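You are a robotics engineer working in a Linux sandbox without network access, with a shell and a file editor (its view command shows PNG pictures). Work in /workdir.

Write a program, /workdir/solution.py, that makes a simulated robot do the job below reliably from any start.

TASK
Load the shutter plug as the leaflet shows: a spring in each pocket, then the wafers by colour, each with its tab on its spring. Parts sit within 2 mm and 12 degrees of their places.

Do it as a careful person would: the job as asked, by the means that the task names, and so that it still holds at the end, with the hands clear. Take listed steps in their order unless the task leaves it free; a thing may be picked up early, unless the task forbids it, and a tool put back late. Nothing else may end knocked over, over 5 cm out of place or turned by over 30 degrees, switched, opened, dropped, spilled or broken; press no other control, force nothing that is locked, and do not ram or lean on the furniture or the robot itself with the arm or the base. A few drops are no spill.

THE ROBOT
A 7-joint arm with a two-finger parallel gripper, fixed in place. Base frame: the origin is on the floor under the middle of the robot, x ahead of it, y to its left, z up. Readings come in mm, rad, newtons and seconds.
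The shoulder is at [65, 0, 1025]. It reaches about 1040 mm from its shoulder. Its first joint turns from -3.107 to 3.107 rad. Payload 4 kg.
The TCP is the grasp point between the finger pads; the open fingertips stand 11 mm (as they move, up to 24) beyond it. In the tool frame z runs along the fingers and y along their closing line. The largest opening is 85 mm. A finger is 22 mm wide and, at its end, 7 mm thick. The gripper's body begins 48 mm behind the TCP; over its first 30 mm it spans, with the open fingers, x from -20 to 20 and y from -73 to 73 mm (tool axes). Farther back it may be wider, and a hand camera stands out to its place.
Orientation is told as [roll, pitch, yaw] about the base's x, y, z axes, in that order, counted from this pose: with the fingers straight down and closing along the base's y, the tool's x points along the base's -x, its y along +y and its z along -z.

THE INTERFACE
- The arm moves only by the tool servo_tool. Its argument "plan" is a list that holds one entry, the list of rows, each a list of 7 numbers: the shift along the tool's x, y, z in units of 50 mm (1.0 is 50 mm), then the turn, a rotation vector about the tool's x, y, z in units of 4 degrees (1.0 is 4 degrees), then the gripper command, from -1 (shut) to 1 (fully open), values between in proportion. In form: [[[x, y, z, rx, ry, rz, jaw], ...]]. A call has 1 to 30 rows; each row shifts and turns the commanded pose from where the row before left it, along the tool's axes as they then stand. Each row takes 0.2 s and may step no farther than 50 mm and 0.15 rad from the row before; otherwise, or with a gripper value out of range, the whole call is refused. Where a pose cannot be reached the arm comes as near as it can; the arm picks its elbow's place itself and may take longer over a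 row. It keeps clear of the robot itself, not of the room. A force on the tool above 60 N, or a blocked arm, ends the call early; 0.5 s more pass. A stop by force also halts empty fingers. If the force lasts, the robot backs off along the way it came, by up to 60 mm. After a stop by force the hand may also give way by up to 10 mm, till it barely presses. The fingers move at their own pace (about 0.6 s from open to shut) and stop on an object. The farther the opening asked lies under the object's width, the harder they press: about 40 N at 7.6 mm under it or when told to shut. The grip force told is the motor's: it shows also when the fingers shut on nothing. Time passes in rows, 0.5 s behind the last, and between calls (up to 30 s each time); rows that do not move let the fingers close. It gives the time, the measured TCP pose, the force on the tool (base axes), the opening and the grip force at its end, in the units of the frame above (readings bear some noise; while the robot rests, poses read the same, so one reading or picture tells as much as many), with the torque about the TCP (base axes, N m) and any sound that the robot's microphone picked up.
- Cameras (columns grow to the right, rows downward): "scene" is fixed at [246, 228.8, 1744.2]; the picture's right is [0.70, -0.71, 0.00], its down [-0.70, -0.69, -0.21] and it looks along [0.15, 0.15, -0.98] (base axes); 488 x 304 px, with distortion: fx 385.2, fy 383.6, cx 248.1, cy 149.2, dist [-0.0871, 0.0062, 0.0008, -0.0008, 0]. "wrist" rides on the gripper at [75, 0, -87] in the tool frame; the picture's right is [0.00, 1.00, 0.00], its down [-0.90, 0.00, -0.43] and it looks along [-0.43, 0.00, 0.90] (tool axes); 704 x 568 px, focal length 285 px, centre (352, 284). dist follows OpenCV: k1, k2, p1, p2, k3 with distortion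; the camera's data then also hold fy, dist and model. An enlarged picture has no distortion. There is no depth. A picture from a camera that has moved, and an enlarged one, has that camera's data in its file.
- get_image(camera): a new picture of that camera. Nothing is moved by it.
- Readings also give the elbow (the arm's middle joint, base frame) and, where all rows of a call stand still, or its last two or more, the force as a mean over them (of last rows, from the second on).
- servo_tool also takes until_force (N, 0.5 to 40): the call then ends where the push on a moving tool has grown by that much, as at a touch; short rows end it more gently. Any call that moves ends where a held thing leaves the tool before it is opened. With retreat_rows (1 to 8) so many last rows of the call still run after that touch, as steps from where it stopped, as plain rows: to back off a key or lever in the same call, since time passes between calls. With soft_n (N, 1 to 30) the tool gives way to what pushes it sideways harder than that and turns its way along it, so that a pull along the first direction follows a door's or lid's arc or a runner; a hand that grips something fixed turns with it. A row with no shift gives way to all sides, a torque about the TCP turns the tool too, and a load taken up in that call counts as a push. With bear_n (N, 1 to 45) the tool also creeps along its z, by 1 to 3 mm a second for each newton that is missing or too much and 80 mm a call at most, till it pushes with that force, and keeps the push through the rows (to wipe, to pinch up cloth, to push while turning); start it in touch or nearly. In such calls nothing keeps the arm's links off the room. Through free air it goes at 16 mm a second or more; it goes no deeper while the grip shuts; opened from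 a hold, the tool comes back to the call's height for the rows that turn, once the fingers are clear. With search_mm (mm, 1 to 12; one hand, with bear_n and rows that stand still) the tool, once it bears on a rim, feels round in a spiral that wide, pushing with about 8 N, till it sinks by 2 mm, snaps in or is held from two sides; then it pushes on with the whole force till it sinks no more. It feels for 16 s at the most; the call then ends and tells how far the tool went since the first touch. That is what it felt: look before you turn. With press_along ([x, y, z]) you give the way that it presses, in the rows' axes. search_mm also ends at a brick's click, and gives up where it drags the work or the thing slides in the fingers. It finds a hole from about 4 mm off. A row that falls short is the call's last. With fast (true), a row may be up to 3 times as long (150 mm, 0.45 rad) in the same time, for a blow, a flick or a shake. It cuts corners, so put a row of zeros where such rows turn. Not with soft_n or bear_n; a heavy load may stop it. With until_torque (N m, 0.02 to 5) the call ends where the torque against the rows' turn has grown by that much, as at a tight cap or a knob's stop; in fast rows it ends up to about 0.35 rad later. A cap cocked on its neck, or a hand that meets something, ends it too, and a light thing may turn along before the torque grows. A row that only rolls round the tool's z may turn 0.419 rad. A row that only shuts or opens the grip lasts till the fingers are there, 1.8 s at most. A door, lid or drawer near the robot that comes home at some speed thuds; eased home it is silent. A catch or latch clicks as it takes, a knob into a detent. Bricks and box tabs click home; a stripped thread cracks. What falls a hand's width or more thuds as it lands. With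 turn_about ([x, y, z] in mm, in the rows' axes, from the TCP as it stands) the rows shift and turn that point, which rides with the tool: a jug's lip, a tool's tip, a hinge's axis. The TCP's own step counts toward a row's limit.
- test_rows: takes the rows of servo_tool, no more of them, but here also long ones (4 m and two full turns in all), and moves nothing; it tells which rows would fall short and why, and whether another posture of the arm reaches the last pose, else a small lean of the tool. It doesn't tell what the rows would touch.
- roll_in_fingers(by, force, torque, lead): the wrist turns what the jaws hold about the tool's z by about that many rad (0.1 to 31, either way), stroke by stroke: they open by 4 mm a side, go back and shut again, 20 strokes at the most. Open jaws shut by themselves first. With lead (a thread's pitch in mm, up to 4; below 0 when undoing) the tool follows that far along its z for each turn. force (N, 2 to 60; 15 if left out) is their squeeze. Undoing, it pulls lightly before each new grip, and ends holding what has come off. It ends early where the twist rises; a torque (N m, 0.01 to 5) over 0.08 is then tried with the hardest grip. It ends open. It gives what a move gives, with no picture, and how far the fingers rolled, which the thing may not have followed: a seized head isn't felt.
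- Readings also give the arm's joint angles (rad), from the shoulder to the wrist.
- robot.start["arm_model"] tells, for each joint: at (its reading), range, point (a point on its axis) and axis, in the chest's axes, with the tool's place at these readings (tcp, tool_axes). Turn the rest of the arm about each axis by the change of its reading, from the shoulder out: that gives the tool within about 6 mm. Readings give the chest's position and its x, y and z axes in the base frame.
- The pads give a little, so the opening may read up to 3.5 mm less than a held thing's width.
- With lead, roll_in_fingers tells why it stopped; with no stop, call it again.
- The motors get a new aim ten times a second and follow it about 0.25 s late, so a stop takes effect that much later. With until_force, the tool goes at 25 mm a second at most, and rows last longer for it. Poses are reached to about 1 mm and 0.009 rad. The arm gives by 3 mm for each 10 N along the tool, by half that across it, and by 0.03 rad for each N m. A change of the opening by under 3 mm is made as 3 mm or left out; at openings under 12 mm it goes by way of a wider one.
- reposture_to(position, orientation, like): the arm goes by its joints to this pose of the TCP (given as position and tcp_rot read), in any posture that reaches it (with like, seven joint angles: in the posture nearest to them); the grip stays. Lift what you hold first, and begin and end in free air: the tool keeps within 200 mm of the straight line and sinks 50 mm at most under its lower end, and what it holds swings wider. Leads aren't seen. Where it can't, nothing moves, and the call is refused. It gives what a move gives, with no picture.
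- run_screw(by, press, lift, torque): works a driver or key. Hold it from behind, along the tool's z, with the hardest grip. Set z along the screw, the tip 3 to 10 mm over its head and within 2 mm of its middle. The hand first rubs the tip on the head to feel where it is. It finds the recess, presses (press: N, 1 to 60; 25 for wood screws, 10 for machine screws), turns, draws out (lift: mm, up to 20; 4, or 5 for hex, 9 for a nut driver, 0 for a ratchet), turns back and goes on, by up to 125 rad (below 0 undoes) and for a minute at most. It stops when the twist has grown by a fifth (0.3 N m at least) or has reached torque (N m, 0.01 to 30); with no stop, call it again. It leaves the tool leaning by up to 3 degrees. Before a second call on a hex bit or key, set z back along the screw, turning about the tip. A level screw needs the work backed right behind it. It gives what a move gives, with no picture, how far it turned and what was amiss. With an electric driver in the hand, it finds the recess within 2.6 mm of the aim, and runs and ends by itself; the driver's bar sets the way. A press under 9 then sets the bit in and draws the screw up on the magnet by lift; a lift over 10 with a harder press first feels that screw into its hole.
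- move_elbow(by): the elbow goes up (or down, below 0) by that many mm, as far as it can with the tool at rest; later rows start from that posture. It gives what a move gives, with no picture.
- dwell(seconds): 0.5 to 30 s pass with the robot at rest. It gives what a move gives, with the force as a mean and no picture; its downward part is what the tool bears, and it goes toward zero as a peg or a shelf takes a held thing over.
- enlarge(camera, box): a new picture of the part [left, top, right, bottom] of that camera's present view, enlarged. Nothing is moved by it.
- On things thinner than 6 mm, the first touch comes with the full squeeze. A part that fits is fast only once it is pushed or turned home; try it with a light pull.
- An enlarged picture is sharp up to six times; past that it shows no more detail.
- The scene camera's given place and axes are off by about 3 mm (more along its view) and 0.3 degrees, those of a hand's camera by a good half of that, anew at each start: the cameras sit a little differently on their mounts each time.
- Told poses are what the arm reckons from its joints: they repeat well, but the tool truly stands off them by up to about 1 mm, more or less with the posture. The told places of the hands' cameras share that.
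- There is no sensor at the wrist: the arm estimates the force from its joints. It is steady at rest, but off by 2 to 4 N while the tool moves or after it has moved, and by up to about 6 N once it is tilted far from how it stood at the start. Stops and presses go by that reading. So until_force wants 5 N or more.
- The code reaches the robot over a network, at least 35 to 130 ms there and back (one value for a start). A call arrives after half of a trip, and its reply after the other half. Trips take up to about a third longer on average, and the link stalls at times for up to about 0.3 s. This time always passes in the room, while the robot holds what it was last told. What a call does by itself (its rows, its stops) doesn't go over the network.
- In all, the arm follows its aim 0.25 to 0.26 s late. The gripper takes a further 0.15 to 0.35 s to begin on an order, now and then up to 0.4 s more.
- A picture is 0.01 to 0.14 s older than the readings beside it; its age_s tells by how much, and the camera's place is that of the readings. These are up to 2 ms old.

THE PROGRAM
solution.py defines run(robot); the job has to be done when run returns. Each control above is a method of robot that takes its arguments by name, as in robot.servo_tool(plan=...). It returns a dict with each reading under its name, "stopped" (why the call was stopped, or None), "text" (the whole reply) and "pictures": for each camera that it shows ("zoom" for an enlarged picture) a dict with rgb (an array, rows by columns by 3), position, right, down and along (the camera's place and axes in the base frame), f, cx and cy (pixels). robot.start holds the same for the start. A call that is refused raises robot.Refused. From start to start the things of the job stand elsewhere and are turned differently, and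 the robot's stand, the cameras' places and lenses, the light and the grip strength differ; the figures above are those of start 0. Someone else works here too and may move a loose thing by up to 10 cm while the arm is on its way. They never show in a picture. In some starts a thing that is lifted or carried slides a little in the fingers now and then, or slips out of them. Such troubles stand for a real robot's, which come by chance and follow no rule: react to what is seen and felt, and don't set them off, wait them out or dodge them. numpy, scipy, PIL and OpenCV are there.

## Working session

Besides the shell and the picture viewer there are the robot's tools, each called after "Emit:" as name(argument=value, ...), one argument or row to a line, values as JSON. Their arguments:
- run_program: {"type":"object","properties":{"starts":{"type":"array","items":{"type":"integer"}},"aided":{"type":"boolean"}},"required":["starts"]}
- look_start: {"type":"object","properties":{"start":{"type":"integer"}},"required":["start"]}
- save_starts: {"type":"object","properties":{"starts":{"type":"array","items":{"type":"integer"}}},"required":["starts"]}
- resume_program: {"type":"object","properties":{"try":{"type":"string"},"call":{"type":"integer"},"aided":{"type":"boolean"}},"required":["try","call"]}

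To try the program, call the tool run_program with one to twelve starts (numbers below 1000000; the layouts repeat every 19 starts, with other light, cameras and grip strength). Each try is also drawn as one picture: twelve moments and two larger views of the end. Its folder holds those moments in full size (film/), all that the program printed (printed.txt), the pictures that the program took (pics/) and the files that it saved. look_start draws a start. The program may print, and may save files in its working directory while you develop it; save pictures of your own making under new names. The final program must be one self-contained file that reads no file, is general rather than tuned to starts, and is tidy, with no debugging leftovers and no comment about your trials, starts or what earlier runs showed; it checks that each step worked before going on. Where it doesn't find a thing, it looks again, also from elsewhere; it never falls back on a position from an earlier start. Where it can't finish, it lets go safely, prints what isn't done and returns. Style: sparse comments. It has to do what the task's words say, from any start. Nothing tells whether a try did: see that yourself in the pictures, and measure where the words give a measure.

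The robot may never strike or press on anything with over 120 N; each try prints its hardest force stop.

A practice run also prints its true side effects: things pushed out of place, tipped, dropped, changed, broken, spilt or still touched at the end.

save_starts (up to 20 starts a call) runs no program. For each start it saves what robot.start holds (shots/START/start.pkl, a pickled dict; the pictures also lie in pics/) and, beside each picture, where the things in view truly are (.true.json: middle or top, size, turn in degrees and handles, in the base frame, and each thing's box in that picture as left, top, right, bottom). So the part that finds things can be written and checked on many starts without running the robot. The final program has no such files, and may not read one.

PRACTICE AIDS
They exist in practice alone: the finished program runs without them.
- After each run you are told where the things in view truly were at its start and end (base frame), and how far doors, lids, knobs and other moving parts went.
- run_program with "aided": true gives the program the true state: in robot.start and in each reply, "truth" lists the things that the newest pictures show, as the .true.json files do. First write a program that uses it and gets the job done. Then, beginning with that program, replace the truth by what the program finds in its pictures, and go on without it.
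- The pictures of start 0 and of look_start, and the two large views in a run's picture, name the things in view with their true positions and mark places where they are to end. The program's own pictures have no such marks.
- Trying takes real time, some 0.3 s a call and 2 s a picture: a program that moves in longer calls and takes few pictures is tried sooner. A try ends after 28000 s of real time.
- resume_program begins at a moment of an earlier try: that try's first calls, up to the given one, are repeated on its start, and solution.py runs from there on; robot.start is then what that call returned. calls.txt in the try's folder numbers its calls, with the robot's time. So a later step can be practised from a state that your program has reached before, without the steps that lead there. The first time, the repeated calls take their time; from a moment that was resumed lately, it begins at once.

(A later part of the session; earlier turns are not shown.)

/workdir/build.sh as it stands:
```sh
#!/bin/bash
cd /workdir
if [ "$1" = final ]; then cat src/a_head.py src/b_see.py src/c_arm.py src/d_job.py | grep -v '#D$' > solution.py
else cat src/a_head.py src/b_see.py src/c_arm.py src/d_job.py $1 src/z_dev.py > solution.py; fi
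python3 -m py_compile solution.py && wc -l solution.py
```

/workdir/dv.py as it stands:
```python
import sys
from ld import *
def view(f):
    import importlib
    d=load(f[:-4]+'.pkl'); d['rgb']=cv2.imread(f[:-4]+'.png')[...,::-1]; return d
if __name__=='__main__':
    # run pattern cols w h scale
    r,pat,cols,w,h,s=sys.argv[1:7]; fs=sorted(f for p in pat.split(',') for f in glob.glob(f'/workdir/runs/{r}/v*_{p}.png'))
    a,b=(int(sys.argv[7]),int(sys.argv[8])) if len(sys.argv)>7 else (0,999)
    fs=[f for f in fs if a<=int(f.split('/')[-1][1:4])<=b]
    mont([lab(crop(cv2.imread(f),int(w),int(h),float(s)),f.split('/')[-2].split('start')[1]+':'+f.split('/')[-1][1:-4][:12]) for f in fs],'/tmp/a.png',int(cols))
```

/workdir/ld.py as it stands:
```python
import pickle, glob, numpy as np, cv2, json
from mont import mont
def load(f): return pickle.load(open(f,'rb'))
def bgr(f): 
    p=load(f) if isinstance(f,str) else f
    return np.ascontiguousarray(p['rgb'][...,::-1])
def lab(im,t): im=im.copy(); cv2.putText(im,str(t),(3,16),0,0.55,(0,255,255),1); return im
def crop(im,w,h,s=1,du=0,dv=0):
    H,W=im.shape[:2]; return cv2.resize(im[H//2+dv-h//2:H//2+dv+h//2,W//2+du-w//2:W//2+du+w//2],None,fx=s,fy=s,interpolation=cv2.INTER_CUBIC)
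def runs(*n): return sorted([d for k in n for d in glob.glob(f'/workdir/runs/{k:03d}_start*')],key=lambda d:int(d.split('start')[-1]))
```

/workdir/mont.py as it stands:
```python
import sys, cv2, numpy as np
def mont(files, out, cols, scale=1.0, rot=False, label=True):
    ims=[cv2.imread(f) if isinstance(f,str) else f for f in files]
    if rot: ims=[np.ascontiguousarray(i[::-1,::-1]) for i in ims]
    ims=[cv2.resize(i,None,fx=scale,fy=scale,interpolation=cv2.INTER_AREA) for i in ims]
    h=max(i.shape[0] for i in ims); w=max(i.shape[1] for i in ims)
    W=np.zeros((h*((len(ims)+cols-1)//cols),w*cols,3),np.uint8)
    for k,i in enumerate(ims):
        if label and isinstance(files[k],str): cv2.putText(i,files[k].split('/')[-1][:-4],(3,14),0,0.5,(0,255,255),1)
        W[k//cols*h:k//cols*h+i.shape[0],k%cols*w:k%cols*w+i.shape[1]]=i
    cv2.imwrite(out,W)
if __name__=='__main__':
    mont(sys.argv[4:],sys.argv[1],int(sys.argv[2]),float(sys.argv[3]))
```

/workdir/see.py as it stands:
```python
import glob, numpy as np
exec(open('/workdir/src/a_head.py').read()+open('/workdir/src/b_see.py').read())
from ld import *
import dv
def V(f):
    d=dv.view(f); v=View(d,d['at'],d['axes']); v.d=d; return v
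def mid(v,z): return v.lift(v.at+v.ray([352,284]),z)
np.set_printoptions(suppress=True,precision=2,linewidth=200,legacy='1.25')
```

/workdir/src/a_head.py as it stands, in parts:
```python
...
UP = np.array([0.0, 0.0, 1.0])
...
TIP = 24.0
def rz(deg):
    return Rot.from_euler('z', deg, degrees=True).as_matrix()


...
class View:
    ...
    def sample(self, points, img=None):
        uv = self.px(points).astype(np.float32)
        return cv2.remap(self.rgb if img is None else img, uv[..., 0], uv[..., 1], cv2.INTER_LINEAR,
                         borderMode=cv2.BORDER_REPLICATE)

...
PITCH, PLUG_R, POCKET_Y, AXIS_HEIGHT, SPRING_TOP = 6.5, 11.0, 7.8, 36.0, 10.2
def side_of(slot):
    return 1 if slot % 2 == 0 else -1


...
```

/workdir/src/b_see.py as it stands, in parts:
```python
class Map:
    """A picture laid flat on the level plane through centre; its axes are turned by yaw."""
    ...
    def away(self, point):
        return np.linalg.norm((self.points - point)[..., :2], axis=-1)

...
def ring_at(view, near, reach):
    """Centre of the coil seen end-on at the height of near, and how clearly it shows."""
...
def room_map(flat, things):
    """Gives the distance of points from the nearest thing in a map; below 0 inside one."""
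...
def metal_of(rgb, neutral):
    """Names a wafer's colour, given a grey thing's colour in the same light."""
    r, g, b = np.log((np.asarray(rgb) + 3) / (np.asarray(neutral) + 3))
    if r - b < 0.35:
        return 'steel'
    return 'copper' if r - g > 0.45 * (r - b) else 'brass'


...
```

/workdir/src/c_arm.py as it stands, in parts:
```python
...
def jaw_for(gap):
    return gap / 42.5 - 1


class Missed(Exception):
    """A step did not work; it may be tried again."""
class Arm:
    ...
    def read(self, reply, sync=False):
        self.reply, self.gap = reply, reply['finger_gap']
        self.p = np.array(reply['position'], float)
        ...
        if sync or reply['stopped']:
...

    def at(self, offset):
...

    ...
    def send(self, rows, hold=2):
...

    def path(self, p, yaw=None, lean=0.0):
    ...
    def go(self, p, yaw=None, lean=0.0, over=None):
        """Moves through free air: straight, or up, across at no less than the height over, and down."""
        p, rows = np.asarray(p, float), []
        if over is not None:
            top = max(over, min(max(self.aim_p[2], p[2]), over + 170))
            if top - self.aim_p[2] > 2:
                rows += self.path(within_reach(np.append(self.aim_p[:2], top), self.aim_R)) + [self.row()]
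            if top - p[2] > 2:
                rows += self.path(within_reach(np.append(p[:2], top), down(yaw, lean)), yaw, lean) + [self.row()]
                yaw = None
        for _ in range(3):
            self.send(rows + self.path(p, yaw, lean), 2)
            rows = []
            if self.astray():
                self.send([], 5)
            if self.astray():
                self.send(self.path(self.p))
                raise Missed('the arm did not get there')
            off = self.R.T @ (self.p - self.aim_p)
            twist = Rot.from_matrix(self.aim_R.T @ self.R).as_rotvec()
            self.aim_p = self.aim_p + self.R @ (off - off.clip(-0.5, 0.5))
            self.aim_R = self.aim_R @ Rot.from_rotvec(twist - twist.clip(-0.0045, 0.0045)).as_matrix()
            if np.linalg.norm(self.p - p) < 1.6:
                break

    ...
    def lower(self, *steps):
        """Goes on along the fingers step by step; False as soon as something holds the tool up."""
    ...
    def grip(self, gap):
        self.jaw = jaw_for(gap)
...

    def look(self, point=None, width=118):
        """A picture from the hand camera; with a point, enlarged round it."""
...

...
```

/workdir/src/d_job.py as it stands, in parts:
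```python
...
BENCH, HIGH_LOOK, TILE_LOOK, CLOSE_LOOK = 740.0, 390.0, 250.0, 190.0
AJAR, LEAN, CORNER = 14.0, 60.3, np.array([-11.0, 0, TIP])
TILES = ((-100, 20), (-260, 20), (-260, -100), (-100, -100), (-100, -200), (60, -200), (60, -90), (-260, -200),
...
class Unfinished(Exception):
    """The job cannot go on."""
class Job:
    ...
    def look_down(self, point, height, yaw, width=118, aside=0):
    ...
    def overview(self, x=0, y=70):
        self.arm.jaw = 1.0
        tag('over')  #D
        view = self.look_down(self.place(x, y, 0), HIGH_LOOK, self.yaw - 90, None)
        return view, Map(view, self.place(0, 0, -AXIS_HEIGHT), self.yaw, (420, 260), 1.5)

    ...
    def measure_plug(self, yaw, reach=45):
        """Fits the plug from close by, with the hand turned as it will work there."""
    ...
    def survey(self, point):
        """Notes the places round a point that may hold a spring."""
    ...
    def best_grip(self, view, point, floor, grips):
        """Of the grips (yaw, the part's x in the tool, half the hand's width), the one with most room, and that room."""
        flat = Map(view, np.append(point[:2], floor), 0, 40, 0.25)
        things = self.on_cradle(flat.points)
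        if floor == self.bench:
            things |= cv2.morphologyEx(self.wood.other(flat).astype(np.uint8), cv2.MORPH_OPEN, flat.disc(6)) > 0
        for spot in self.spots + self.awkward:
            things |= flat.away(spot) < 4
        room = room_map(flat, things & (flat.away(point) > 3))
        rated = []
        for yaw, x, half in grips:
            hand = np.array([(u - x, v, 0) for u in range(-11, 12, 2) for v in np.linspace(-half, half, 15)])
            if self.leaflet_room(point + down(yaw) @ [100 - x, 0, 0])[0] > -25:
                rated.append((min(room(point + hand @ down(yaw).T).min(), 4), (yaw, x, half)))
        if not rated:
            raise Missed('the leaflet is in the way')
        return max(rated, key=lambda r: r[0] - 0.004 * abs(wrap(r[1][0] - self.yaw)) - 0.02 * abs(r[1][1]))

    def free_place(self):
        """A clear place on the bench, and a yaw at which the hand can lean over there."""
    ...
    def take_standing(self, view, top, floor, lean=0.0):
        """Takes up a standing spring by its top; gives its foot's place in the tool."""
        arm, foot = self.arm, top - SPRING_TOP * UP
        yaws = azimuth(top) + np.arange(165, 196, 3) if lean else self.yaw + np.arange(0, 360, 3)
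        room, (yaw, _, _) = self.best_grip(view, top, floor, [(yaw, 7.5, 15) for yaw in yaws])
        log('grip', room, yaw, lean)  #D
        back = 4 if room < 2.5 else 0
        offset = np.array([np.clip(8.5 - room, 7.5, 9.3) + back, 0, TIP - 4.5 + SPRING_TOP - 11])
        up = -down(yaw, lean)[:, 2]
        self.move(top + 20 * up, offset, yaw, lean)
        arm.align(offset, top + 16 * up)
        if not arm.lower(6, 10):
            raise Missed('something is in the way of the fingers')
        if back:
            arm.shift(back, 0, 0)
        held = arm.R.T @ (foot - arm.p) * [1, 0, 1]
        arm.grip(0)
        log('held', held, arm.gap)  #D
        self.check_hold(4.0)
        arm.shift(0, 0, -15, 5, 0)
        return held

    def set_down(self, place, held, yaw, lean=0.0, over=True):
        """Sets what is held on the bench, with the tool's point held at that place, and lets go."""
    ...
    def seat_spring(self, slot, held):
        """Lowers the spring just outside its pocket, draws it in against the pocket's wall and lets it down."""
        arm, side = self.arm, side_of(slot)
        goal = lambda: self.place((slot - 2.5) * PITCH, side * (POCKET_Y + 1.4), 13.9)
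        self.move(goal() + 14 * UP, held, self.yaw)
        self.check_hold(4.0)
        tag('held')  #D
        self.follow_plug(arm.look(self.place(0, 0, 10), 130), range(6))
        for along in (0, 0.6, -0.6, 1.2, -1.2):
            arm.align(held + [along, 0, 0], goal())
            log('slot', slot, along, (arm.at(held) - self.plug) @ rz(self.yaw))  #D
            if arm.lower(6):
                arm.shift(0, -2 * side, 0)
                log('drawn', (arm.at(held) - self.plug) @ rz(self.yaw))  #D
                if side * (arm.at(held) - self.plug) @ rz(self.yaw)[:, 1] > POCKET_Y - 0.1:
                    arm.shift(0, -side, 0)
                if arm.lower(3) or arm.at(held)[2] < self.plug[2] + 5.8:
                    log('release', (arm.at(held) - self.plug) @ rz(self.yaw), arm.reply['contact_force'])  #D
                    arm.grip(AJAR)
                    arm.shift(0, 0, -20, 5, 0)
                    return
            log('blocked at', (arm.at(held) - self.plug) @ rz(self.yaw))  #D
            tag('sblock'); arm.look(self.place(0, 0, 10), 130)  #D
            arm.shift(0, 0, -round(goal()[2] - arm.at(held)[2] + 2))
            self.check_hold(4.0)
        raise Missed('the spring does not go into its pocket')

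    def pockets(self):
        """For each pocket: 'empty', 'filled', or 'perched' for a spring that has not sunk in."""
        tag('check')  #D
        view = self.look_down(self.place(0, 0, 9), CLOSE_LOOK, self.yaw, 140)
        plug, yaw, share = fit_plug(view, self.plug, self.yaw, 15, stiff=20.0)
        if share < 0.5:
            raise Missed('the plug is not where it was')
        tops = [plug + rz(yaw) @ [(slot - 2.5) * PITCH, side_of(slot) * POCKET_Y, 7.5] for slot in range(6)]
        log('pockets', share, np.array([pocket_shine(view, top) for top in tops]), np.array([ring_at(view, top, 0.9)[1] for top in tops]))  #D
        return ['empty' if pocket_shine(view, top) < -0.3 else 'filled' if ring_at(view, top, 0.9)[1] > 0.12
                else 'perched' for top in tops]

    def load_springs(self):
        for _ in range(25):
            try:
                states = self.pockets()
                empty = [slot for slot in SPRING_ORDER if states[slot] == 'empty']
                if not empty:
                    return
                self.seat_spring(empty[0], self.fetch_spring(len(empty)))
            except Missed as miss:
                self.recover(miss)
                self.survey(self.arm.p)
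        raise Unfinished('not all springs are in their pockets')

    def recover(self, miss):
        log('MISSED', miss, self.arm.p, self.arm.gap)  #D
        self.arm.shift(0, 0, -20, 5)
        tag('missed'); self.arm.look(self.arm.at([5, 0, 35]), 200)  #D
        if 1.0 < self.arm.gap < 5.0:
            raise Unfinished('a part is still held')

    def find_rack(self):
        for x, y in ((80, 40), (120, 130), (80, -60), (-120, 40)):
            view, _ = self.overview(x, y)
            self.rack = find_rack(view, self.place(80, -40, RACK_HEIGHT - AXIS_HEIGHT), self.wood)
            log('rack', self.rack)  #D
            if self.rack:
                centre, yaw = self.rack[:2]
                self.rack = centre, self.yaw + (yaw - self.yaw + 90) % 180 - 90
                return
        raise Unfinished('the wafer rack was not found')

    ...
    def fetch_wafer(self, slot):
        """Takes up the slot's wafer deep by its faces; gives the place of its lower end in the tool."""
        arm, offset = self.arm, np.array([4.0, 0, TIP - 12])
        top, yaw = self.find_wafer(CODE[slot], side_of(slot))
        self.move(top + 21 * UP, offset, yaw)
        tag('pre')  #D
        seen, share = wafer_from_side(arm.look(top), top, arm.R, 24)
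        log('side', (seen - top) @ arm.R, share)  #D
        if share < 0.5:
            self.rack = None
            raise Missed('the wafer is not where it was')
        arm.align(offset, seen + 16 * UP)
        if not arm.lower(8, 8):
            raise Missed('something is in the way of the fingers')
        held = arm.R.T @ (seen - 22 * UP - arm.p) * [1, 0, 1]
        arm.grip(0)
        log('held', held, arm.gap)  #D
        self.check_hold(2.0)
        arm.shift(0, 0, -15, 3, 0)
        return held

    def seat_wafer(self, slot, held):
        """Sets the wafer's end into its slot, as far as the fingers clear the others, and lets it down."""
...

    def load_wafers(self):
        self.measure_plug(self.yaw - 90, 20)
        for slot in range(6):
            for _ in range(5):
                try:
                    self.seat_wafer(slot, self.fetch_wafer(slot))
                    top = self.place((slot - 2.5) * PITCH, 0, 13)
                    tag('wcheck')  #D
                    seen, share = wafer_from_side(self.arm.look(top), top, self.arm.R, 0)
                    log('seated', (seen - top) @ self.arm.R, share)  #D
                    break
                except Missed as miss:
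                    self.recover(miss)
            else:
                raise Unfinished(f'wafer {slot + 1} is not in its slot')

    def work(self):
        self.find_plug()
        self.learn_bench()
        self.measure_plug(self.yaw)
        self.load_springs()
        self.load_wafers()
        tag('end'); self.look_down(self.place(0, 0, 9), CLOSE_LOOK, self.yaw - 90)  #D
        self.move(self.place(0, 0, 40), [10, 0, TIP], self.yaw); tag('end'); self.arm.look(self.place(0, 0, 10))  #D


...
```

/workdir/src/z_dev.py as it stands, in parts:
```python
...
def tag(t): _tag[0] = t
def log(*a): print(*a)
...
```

```bash
cd /workdir; tail -22 runs/025_start7/log.txt | cut -c1-170; tail -3 runs/025_start7/calls.txt | cut -c1-400; sed -n '12,130p' runs/025_start0/log.txt | grep -v "^      \[" | cut -c1-150
```

```text
mount [ 74.42  -1.46 -85.  ] 0.9294117647058824
      [v001_find_plug t=7.3]
      [v002_find_plug t=7.3]
plug [494.34 461.56 775.16] -44.922113108356285 1.0
      [v003_over t=9.5]
      [v004_plug t=15.4]
fit (array([494.73, 460.5 , 776.02]), -44.98542510158887, 0.9644808743169399)
      [v005_plug t=16.7]
fit (array([494.68, 460.6 , 776.18]), -44.989015698110705, 0.9480874316939891)
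      [v006_tile t=20.8]
spot 0.2 [-83.92 -54.2  -28.  ]
      [v007_sight t=23.5]
ring [398.64 482.03 750.3 ] 0.82 coil [401.69 482.   742.1 ] 0 0.037
grip 4 -44.98722039984979 0.0
lower 6 -0.4 [403.5 476.6 779.1] [0.5, -1.2, 2.0]
lower 10 -0.2 [403.4 476.6 769.3] [0.6, -0.2, 2.0]
held [ 7.26  0.   29.19] 4.2
Not done: the arm did not get there
real time 31.553117752075195
29 49.2 s servo_tool
30 50.4 s servo_tool
31 51.9 s servo_tool
spot 0.25 [-86.4   19.29 -28.  ]
spot 0.23 [-76.41  54.53 -28.  ]
spot 0.21 [-184.19   34.79  -28.  ]
ring [333.82 543.93 750.66] 0.63 coil [333.8  540.59 742.46] 90 0.036
grip 3.906271986828837 44.9224497693359 0.0
lower 6 0.4 [339.8 549.3 779.3] [0.4, 0.6, 0.9]
lower 10 0.7 [339.9 549.  769.6] [-0.9, 0.9, 0.0]
held [ 7.82  0.   29.15] 3.9
spot 0.14 [ -13.56 -129.29  -28.  ]
free [ -0. -95. -36.] -45.0775502306641
ring [355.19 347.21 750.66] -0.06 coil [356.14 345.08 742.46] 135 0.102
flat grip 0.31292227799727934 180 -10.875 19.0
lower 7 -0.0 [348.9 352.6 769.7] [0.9, -0.1, 0.8]
touch 0.0 [349.1 352.9 767.7] [-0.2, -0.4, -0.5]
touch 0.0 [349.1 352.8 765.7] [0.0, -1.0, 0.2]
touch 0.6 [349.1 353.1 764.3] [-0.6, -0.8, 3.2]
touch 2.6 [349.1 353.1 764.3] [-1.1, -1.5, 6.0]
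flat held 3.9 [ 0.52  0.23 -0.04]
touch 0.2 [399.7 349.5 768.9] [-1.3, 0.1, 0.8]
touch 0.1 [399.9 349.6 766.8] [-0.5, 1.4, 1.6]
touch -0.3 [399.8 349.7 764.4] [-0.5, 0.9, 0.5]
touch 1.4 [399.8 350.1 764.1] [-1.0, 0.2, 3.5]
set down [-0.23  0.02 -0.34]
ring [395.69 356.06 750.66] 0.01 coil [392.85 357.59 742.46] 135 0.102
touch 0.3 [406.3 344.4 763.6] [-1.6, -0.4, 0.9]
touch 0.8 [406.4 344.4 761.8] [-1.6, 0.1, 1.6]
touch 2.9 [406.5 344.5 761.7] [-1.9, -1.0, 6.9]
corner [-0.13  0.45  0.1 ]
corner held 3.9
touch 0.0 [381.  369.3 770.6] [1.1, 0.0, 0.5]
touch 0.3 [380.9 369.5 768.6] [0.2, 1.5, 0.4]
touch 1.3 [381.  369.6 767.4] [-1.0, 0.5, 2.5]
set down [-0.04  0.48  0.42]
ring [393.61 359.02 750.66] 0.46 coil [395.85 361.49 742.46] 45 0.035
RESULT (array([393.61, 359.02, 750.66]), None, 740.4647140372613)
ring [393.69 359.02 750.66] 0.5 coil [396.   361.49 742.46] 45 0.035
grip 4 -45.0775502306641 0.0
lower 6 -0.2 [398.9 353.4 778.9] [0.3, 0.6, 0.7]
lower 10 -0.5 [399.  353.9 768.6] [-1.6, 0.0, -0.4]
held [ 7.43 -0.   28.12] 3.9
spot 0.14 [   6.01 -123.    -28.  ]
free [ -0. -95. -36.] -45.0775502306641
ring [382.42 335.07 750.66] -0.0 coil [379.51 333.86 742.46] 0 0.103
flat grip 0.3343098098524633 0 10.875 19.0
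lower 7 -0.5 [390.7 334.1 769. ] [0.7, 0.2, 1.6]
touch 0.2 [390.8 334.  767.2] [-1.4, 1.2, 1.3]
touch 0.1 [390.7 334.2 765.1] [-0.5, 0.3, 0.6]
touch 1.5 [390.8 334.5 764.5] [0.2, -0.4, 2.2]
flat held 3.9 [0.37 0.64 0.16]
touch 0.3 [400.2 350.4 768.5] [-0.1, -1.0, 0.4]
touch 0.1 [400.1 350.2 766.3] [-0.6, -1.5, 0.4]
touch 0.1 [400.2 350.2 764.3] [-0.3, -0.1, -0.2]
touch 1.9 [400.5 350.4 764.1] [-1.1, -0.4, 3.6]
set down [ 0.45  0.54 -0.26]
ring [394.89 357.58 750.66] -0.01 coil [391.95 359.24 742.46] 135 0.108
touch 0.1 [404.7 346.  763.8] [0.7, -0.2, 1.3]
touch -0.1 [405.1 346.2 761.4] [-0.6, -0.6, 2.3]
touch 2.0 [405.2 346.2 761.3] [-1.2, 0.0, 5.6]
corner [0.17 0.18 0.62]
corner held 3.9
touch 0.3 [381.1 368.5 770.8] [-0.9, 1.0, 0.3]
touch 0.3 [381.1 368.8 768.5] [-0.9, 1.3, 0.8]
touch 1.2 [380.9 369.2 767.2] [-0.3, 0.8, 3.7]
touch 3.3 [381.  369.5 767.1] [-1.1, 0.4, 7.0]
set down [-0.05  0.67  0.12]
ring [394.01 358.22 750.66] 0.63 coil [397.35 358.34 742.46] 0 0.035
RESULT (array([394.01, 358.22, 750.66]), None, 740.4647140372613)
ring [393.93 358.22 750.66] 0.62 coil [397.05 358.34 742.46] 0 0.036
grip 4 -45.0775502306641 0.0
lower 6 -0.2 [399.9 352.6 778.9] [-0.9, 1.5, 1.8]
lower 10 -0.2 [399.7 352.6 768.9] [-0.8, -2.2, 0.8]
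held [ 7.91 -0.   28.47] 3.9
spot 0.15 [  28.82 -120.86  -28.  ]
free [ -0. -95. -36.] -45.0775502306641
ring [397.25 321.23 750.66] -0.03 coil [395.79 321.02 742.46] 54 0.106
flat grip 0.3486130139773297 180 -10.875 19.0
lower 7 0.4 [401.9 330.3 769.3] [0.2, 0.1, 0.3]
touch 0.0 [401.9 330.3 767.3] [-0.1, 0.3, 0.3]
touch -0.2 [401.8 330.2 765.1] [-1.5, -0.4, 0.8]
touch 1.1 [401.8 330.6 764.4] [-2.5, -0.4, 4.8]
touch 3.1 [401.8 330.6 764.4] [-3.5, -1.4, 8.4]
flat held 3.9 [-0.6   0.89 -0.16]
touch 0.0 [400.  350.  768.8] [0.4, 1.1, 2.1]
touch 0.1 [400.  350.1 766.9] [-0.5, -0.7, 1.1]
touch -0.1 [399.9 349.9 764.7] [-0.8, 0.9, 1.3]
touch 1.5 [400.3 350.2 764.3] [0.6, 0.8, 3.6]
set down [ 0.47  0.16 -0.16]
ring [395.29 356.62 750.66] 0.01 coil [392.4  358.19 742.46] 135 0.104
```

```bash
cd /workdir; tail -16 runs/025_start0/log.txt | cut -c1-150; python3 dv.py 025_start0 corner,down,flat 6 300 400 0.85 0 26; python3 - <<'E'
import cv2
from mont import mont
import glob
a=cv2.imread('/tmp/a.png'); fs=sorted(glob.glob('/workdir/runs/025_start7/film/*')); print(fs[-4:])
b=cv2.imread([f for f in fs if f.endswith('png')][-3]); print(a.shape,b.shape)
E
```

```text
touch 1.5 [400.3 350.2 764.3] [0.6, 0.8, 3.6]
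set down [ 0.47  0.16 -0.16]
      [v037_sight t=365.9]
ring [395.29 356.62 750.66] 0.01 coil [392.4  358.19 742.46] 135 0.104
      [v038_corner t=381.7]
touch 0.2 [405.7 344.9 763.4] [-0.4, -1.4, 1.3]
touch 0.9 [405.9 345.1 761.8] [0.0, -0.7, 2.2]
touch 3.0 [406.  345.  761.7] [-0.1, -1.5, 5.6]
corner [-0.18  0.19  0.12]
      [v039_corner t=386.4]
      [v040_corner t=388.6]
corner held 3.9
   STOP 392.7 stopped in row 8: the held thing left the tool; the commanded pose is now the measured one [388.3, 361.3, 790.5] 0.0
MISSED stopped in row 8: the held thing left the tool; the commanded pose is now the measured one
      [v041_missed t=392.7]
real time 220.64676976203918
['/workdir/runs/025_start7/film/08_41s.png', '/workdir/runs/025_start7/film/09_41s.png', '/workdir/runs/025_start7/film/10_48s.png', '/workdir/runs/025_start7/film/11_52s.png']
(680, 1530, 3) (400, 640, 3)
```

View /tmp/a.png

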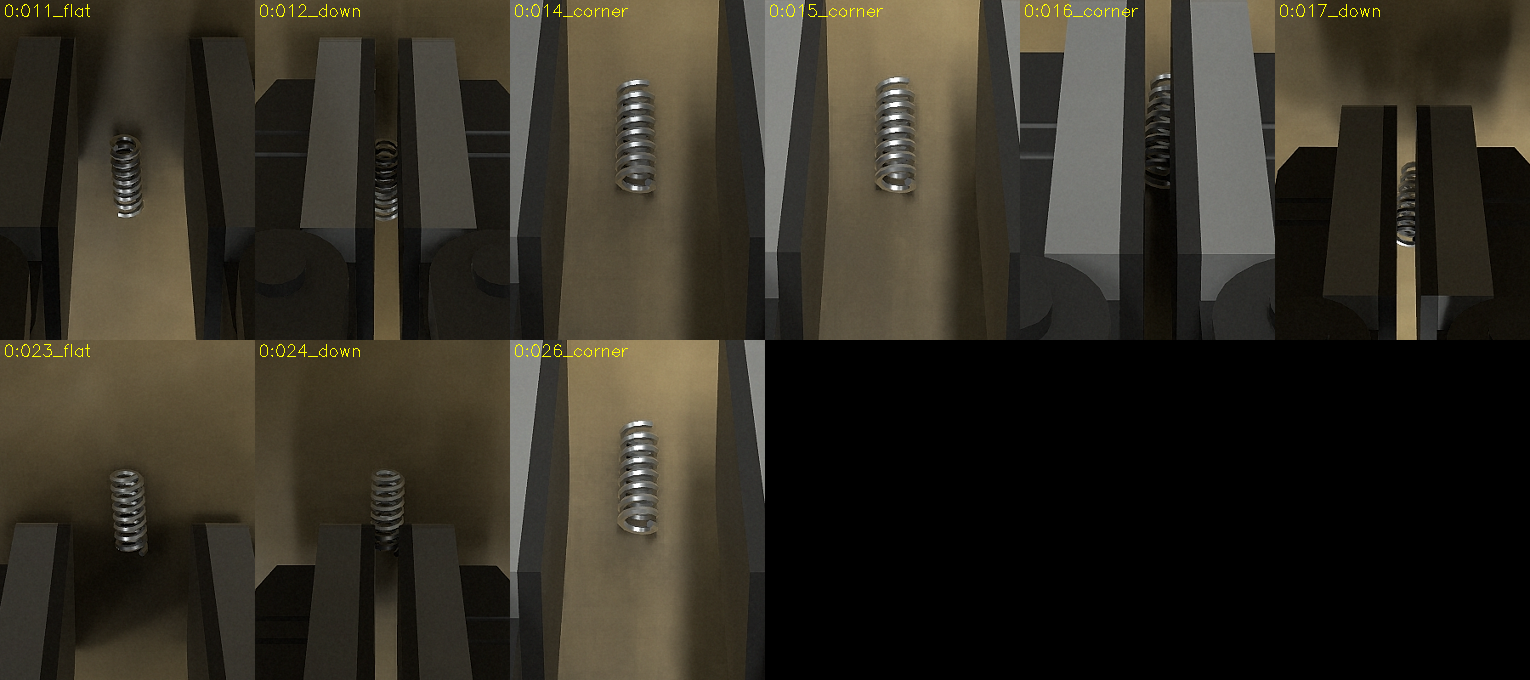

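View /workdir/runs/025_start7/film.png

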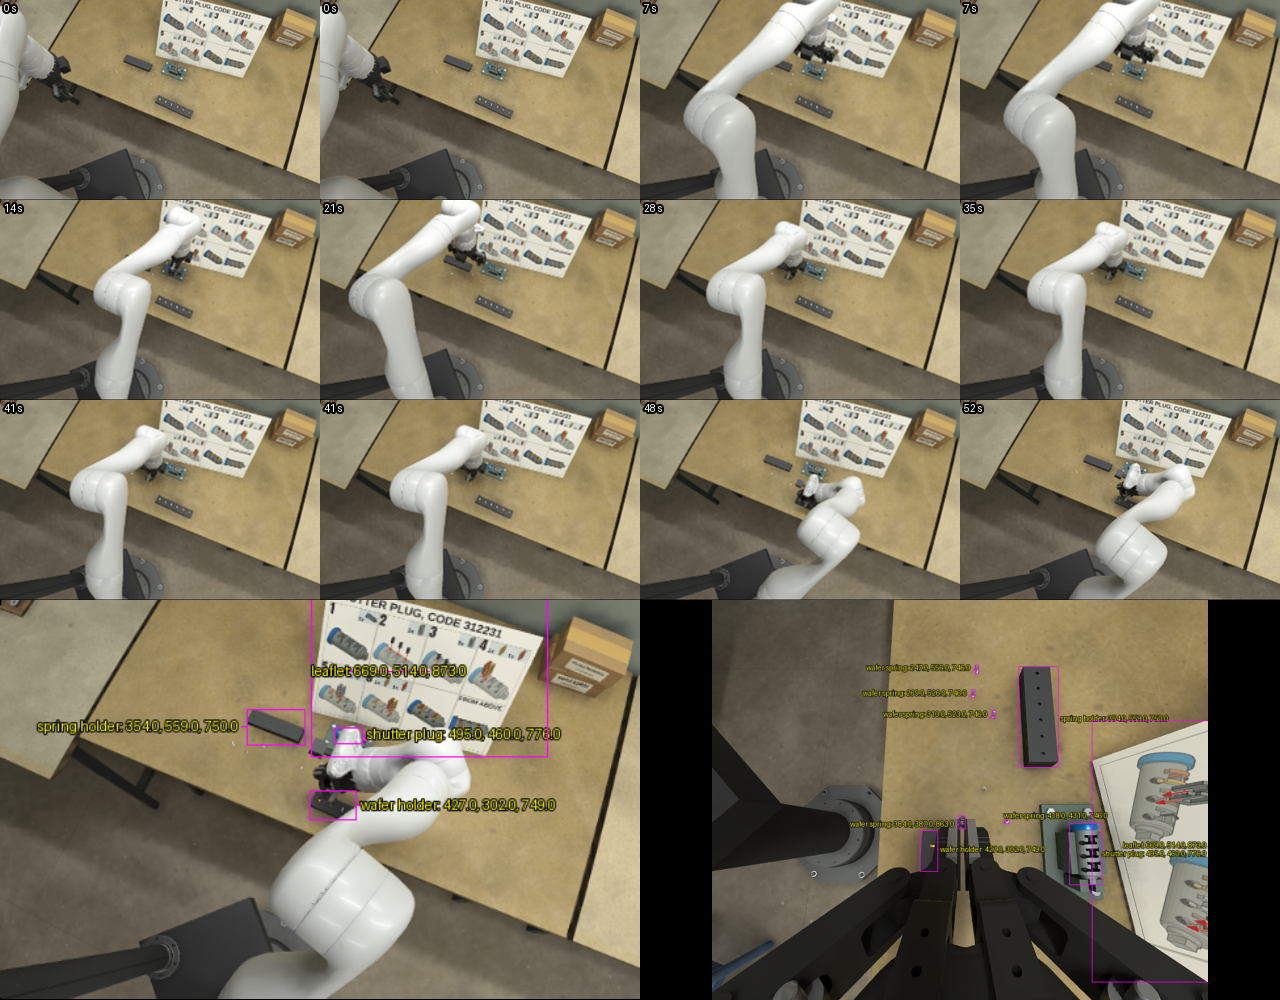

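```bash
cd /workdir; cat > /tmp/t.py <<'E'
import sys,re; sys.path.insert(0,'/workdir')
from see import *
for r in (0,4,7):
    L=open(f'/workdir/runs/024_start{r}/log.txt').read()
    fits=re.findall(r'fit \(array\(\[(.*?)\]\), (\S+),',L)[2:4]
    plug=np.mean([np.array(f[0].split(','),float) for f in fits],0); yaw=np.mean([float(f[1]) for f in fits])
    for k,f in enumerate(sorted(glob.glob(f'/workdir/runs/024_start{r}/v*_wcheck.png'))):
        v=V(f); out=[]
        for s in (k,min(k+1,5)):
            P=lambda dx,z: plug+np.array([[[(s-2.5)*PITCH+dx,y,z] for y in np.arange(-1,4.1,.25)]])@rz(yaw).T
            top=np.median(v.sample(P(0,13))[0],0); body=np.median(np.concatenate([v.sample(P(d,11))[0] for d in (-3.2,3.2)]),0)
            ref=np.median(Map(v,plug+10*UP,yaw,(18,9),0.3).rgb.reshape(-1,3),0)
            out.append((round(top.max()/ref.max(),2),metal_of(top,ref)))
        print(r,k,out)
E
python3 /tmp/t.py
```

```text
0 0 [(1.71, 'copper'), (0.31, 'steel')]
0 1 [(1.5, 'brass'), (0.07, 'steel')]
0 2 [(1.7, 'steel'), (0.34, 'steel')]
0 3 [(1.33, 'steel'), (0.07, 'steel')]
0 4 [(0.42, 'copper'), (0.31, 'steel')]
0 5 [(1.73, 'brass'), (1.73, 'brass')]
4 0 [(1.62, 'copper'), (0.13, 'steel')]
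4 1 [(1.43, 'brass'), (0.04, 'steel')]
4 2 [(1.54, 'steel'), (0.26, 'steel')]
4 3 [(1.24, 'steel'), (0.06, 'steel')]
4 4 [(1.88, 'copper'), (0.19, 'steel')]
4 5 [(1.49, 'brass'), (1.49, 'brass')]
7 0 [(1.02, 'copper'), (0.21, 'steel')]
7 1 [(1.4, 'brass'), (0.08, 'steel')]
7 2 [(1.53, 'steel'), (0.24, 'steel')]
7 3 [(1.33, 'steel'), (0.1, 'steel')]
7 4 [(1.73, 'copper'), (0.2, 'steel')]
7 5 [(0.9, 'steel'), (0.9, 'steel')]
```

```bash
cd /workdir; cat >> src/b_see.py <<'E'


def tab_shine(view, tops):
    """How bright each spring's middle is beside the plug: dark in an open coil, bright under a tab."""
    shift = np.median([ring_at(view, top, 1.6)[0] - top for top in tops], axis=0)
    plug = np.median(Map(view, np.mean(tops, axis=0), 0, 10, 0.3).grey)
    return [np.percentile(Map(view, top + shift, 0, 0.9, 0.1).rgb.max(2), 65) / plug for top in tops]
E
cat > /tmp/t.py <<'E'
import sys,re; sys.path.insert(0,'/workdir')
from see import *
for r in (0,4,7):
    L=open(f'/workdir/runs/024_start{r}/log.txt').read()
    fits=re.findall(r'fit \(array\(\[(.*?)\]\), (\S+),',L)[2:4]
    plug=np.mean([np.array(f[0].split(','),float) for f in fits],0); yaw=np.mean([float(f[1]) for f in fits])
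    for f in sorted(glob.glob(f'/workdir/runs/024_start{r}/v*_end.png'))[:1]+sorted(glob.glob(f'/workdir/runs/024_start{r}/v*_check.png'))[-1:]:
        v=V(f); tops=[plug+rz(yaw)@[(s-2.5)*PITCH,side_of(s)*POCKET_Y,7.5] for s in range(6)]
        print(r,f[-9:],np.array(tab_shine(v,tops)),np.median([ring_at(v, top, 1.6)[0] - top for top in tops], axis=0)@rz(yaw))
E
python3 /tmp/t.py
```

```text
0 1_end.png [1.41 1.35 1.25 1.26 1.45 1.78] [1.08 0.11 0.  ]
0 check.png [0.46 0.36 0.38 0.12 0.47 0.43] [-0.34  0.11  0.  ]
4 2_end.png [1.52 1.43 1.32 1.13 1.54 1.78] [0.08 0.08 0.  ]
4 check.png [0.36 0.27 0.34 0.25 0.4  0.36] [-0.23 -0.4   0.  ]
7 3_end.png [1.58 1.4  1.37 1.12 1.59 1.82] [-1.36  0.01  0.  ]
7 check.png [0.45 0.32 0.49 0.38 0.46 0.46] [0. 0. 0.]
```

```bash
cd /workdir; for s in 0 7; do echo == $s; sed -n '/rack (/,$p' runs/024_start$s/log.txt | grep -E "^(follow|slot|blocked|release|seated)" | cut -c1-60 | paste - - - - ; done;  python3 dv.py 024_start7 wheld,wrel,wblock,wcheck 5 420 420 0.7 44 58
```

```text
== 0
follow [ 0.2  -0.04 -0.14] 0.7714285714285715	slot 0 0 0 [-16.57   0.1   17.5 ]	release [-16.14   0.1    4.3 ]	seated [-0.48  0.03 -0.  ] 0.6428571428571429
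follow [ 0.11  0.01 -0.02] 0.889763779527559	slot 1 0 0 [-9.39 -0.28 17.1 ]	release [-9.31 -0.07  4.2 ]	seated [0.02 0.08 0.  ] 0.6309523809523809
follow [ 0.21 -0.03 -0.17] 0.8571428571428571	slot 2 0 0 [-3.01 -0.05 17.77]	release [-3.01  0.23  4.27]	seated [-0.46  0.32 -0.  ] 0.75
follow [ 0.11 -0.02 -0.01] 0.87248322147651	slot 3 0 0 [ 3.66 -0.31 18.41]	release [ 3.23 -0.87  4.71]	seated [0.39 0.05 0.  ] 0.6904761904761905
follow [ 0.31 -0.24 -0.  ] 0.819047619047619	slot 4 0 0 [ 9.69 -0.09 17.58]	release [9.48 0.12 4.48]	seated [-0.22  0.22  0.  ] 0.7023809523809523
follow [ 0.01  0.35 -0.  ] 0.75	slot 5 0 0 [16.85 -0.17 17.59]	release [16.21  0.18  4.59]	seated [0.26 0.04 0.  ] 0.6071428571428571
== 7
follow [ 0.03  0.04 -0.09] 0.7714285714285715	slot 0 0 0 [-15.91   0.16  17.49]	release [-15.91   0.23   4.49]	seated [-0.82 -0.49  0.  ] 0.4523809523809524
follow [-0.17 -0.14 -0.18] 0.905511811023622	slot 1 0 0 [-9.91  0.14 17.47]	blocked at [-9.83  0.84  6.78]	slot 1 0.6 0 [-9.5  -0.5  17.67]
release [-9.43 -0.14  5.07]	seated [-0.24 -0.3  -0.  ] 0.40476190476190477	follow [ 0.02 -0.15 -0.39] 0.8571428571428571	slot 2 0 0 [-3.37  0.13 17.2 ]
release [-2.95  0.69  4.6 ]	seated [ 0.01 -0.28  0.  ] 0.6071428571428571	follow [-0.1   0.24 -0.01] 0.87248322147651	slot 3 0 0 [ 3.05  0.25 17.41]
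release [3.41 0.11 4.91]	seated [0.   0.08 0.  ] 0.6785714285714286	follow [ 0.03 -0.04 -0.01] 0.819047619047619	slot 4 0 0 [ 9.81 -0.03 17.38]
release [9.17 0.26 4.08]	seated [-0.62 -0.66 -0.  ] 0.5476190476190477	follow [-0.3  -0.31 -0.  ] 0.7272727272727273	slot 5 0 0 [15.98 -0.1  17.19]
release [16.2   0.25  3.79]	seated [ 0.71 -1.19  0.  ] 0.5952380952380952		
```

View /tmp/a.png

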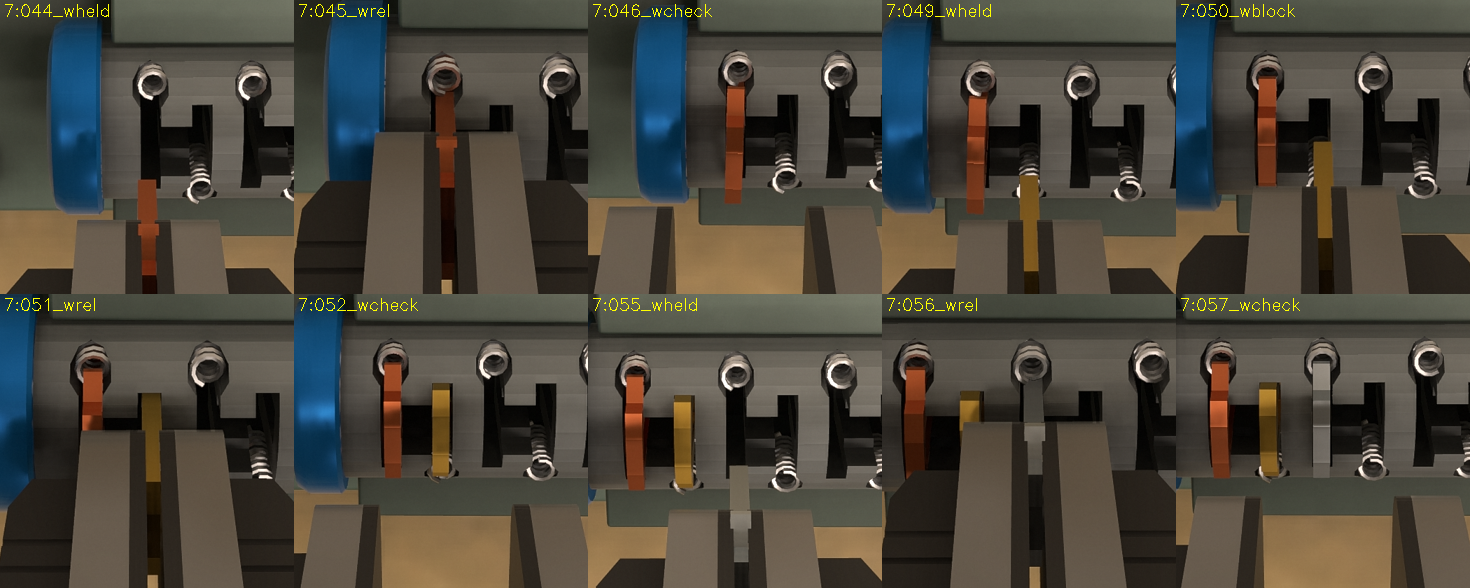

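```bash
cd /workdir; python3 - <<'E'
def sub(f,a,b,n=1):
    s=open(f).read(); assert s.count(a)>=1,(f,a); open(f,'w').write(s.replace(a,b,n))
f='src/d_job.py'
sub(f,"TIP - 4.5 + SPRING_TOP - 11]","TIP + 6.5 - SPRING_TOP]")
sub(f,"""        for spot in self.spots + self.awkward:
            things |= flat.away(spot) < 4
        room = room_map(flat, things & (flat.away(point) > 3))""","""        for spot in self.spots + self.awkward:
            things |= (flat.away(spot) < 4) & (np.linalg.norm((spot - point)[:2]) > 7)
        room = room_map(flat, things & (flat.away(point) > 3))""")
sub(f,"""        self.arm.jaw = 1.0
        tag('over')""","""        tag('over')""")
sub(f,"""    def find_rack(self):
""","""    def find_rack(self):
        self.arm.jaw = 1.0
""")
s=open(f).read()
a=s.index("    def recover(self"); b=s.index("    def find_rack(self")
s=s[:a]+'''    def recover(self, miss):
        """Backs off after a miss and puts down what is still held; gives the place where a part may lie."""
        arm, place = self.arm, self.arm.p
        log('MISSED', miss, arm.p, arm.gap)  #D
        arm.go(arm.p + 25 * UP)
        tag('missed'); arm.look(arm.at([5, 0, 35]), 200)  #D
        if arm.gap > 1 and arm.reply['grasp_force'] > 5:
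            place, heading = self.free_place()
            self.set_down(place, self.held, heading)
        return place

'''+s[b:]
s=s.replace("""                self.recover(miss)
                self.survey(self.arm.p)""","""                self.survey(self.recover(miss))""")
s=s.replace("        held = arm.R.T @ (foot - arm.p) * [1, 0, 1]\n","        held = self.held = arm.R.T @ (foot - arm.p) * [1, 0, 1]\n")
s=s.replace("        held = arm.R.T @ (seen - 22 * UP - arm.p) * [1, 0, 1]\n","        held = self.held = arm.R.T @ (seen - 22 * UP - arm.p) * [1, 0, 1]\n")
s=s.replace("""                arm.grip(AJAR)
                arm.shift(0, 0, -20, 5)
                return
""","""                arm.grip(AJAR)
                arm.shift(0, 0, -16, 4)
                return self.press_down()
""")
s=s.replace("        if share < 0.5:\n            self.rack = None","        if share < 0.5 or np.linalg.norm(seen - top) > 1.8:\n            self.rack = None")
a=s.index("    def load_wafers(self"); b=s.index("    def work(self")
s=s[:a]+'''    def press_down(self):
        """Brings the shut fingertips down to where the top of a seated wafer is, in case it has stuck on its way."""
        arm = self.arm
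        tag('wcheck'); arm.look(arm.at([4, 0, 40]))  #D
        arm.grip(0)
        gap = lambda: arm.at([0, 0, TIP])[2] - self.plug[2] - WAFER_SEAT
        for _ in range(3):
            way = int(round(gap() - 0.5))
            if way < 1 or arm.lower(*[3] * (way // 3), *[1] * (way % 3)):
                break
            log('stuck', gap())  #D
            arm.shift(0, 0, -3)
        log('pressed', gap())  #D
        stuck = gap() > 1.6
        arm.shift(0, 0, -20, 5, 0)
        if stuck:
            raise Unfinished('a wafer sticks in its slot')

    def slots(self):
        """For each slot, whether a wafer's tab lies on its spring."""
        tag('slots')  #D
        self.arm.jaw = jaw_for(AJAR)
        view = self.look_down(self.place(0, 0, 9), CLOSE_LOOK, self.yaw - 90, 140)
        shine = tab_shine(view, [self.place((slot - 2.5) * PITCH, side_of(slot) * POCKET_Y, 7.5) for slot in range(6)])
        log('tabs', np.array(shine))  #D
        return [value > 0.8 for value in shine]

    def load_wafers(self):
        self.measure_plug(self.yaw - 90, 20)
        for _ in range(20):
            try:
                filled = self.slots()
                if all(filled):
                    return
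                slot = filled.index(False)
                self.seat_wafer(slot, self.fetch_wafer(slot))
            except Missed as miss:
                self.recover(miss)
                self.rack, self.metals = None, {}
        raise Unfinished('not all wafers are in their slots')

'''+s[b:]
s=s.replace("AJAR, LEAN,","WAFER_SEAT = 13.0\nAJAR, LEAN,")
s=s.replace("        tag('end'); self.look_down(self.place(0, 0, 9), CLOSE_LOOK, self.yaw - 90)  #D\n","")
open(f,'w').write(s)
sub('src/c_arm.py',"""                self.send(self.path(self.p))
                raise Missed('the arm did""","""                log('astray', self.p, self.aim_p, self.reply['joint angles'], self.reply['contact_force'])  #D
                self.send(self.path(self.p))
                raise Missed('the arm did""")
E
./build.sh; cat > sm.sh <<'E'
#!/bin/bash
for d in /workdir/runs/$1_start*; do echo "== ${d##*/}"; grep -E "MISSED|astray|blocked|stuck|Not done|Error|rise|real|free|set down" $d/log.txt | cut -c1-170; grep -E "^tabs|^pockets" $d/log.txt | tail -1; grep "^pressed" $d/log.txt | awk '{printf "%.1f ", $2}'; echo; done
E
chmod +x sm.sh
```

```text
1126 solution.py
```

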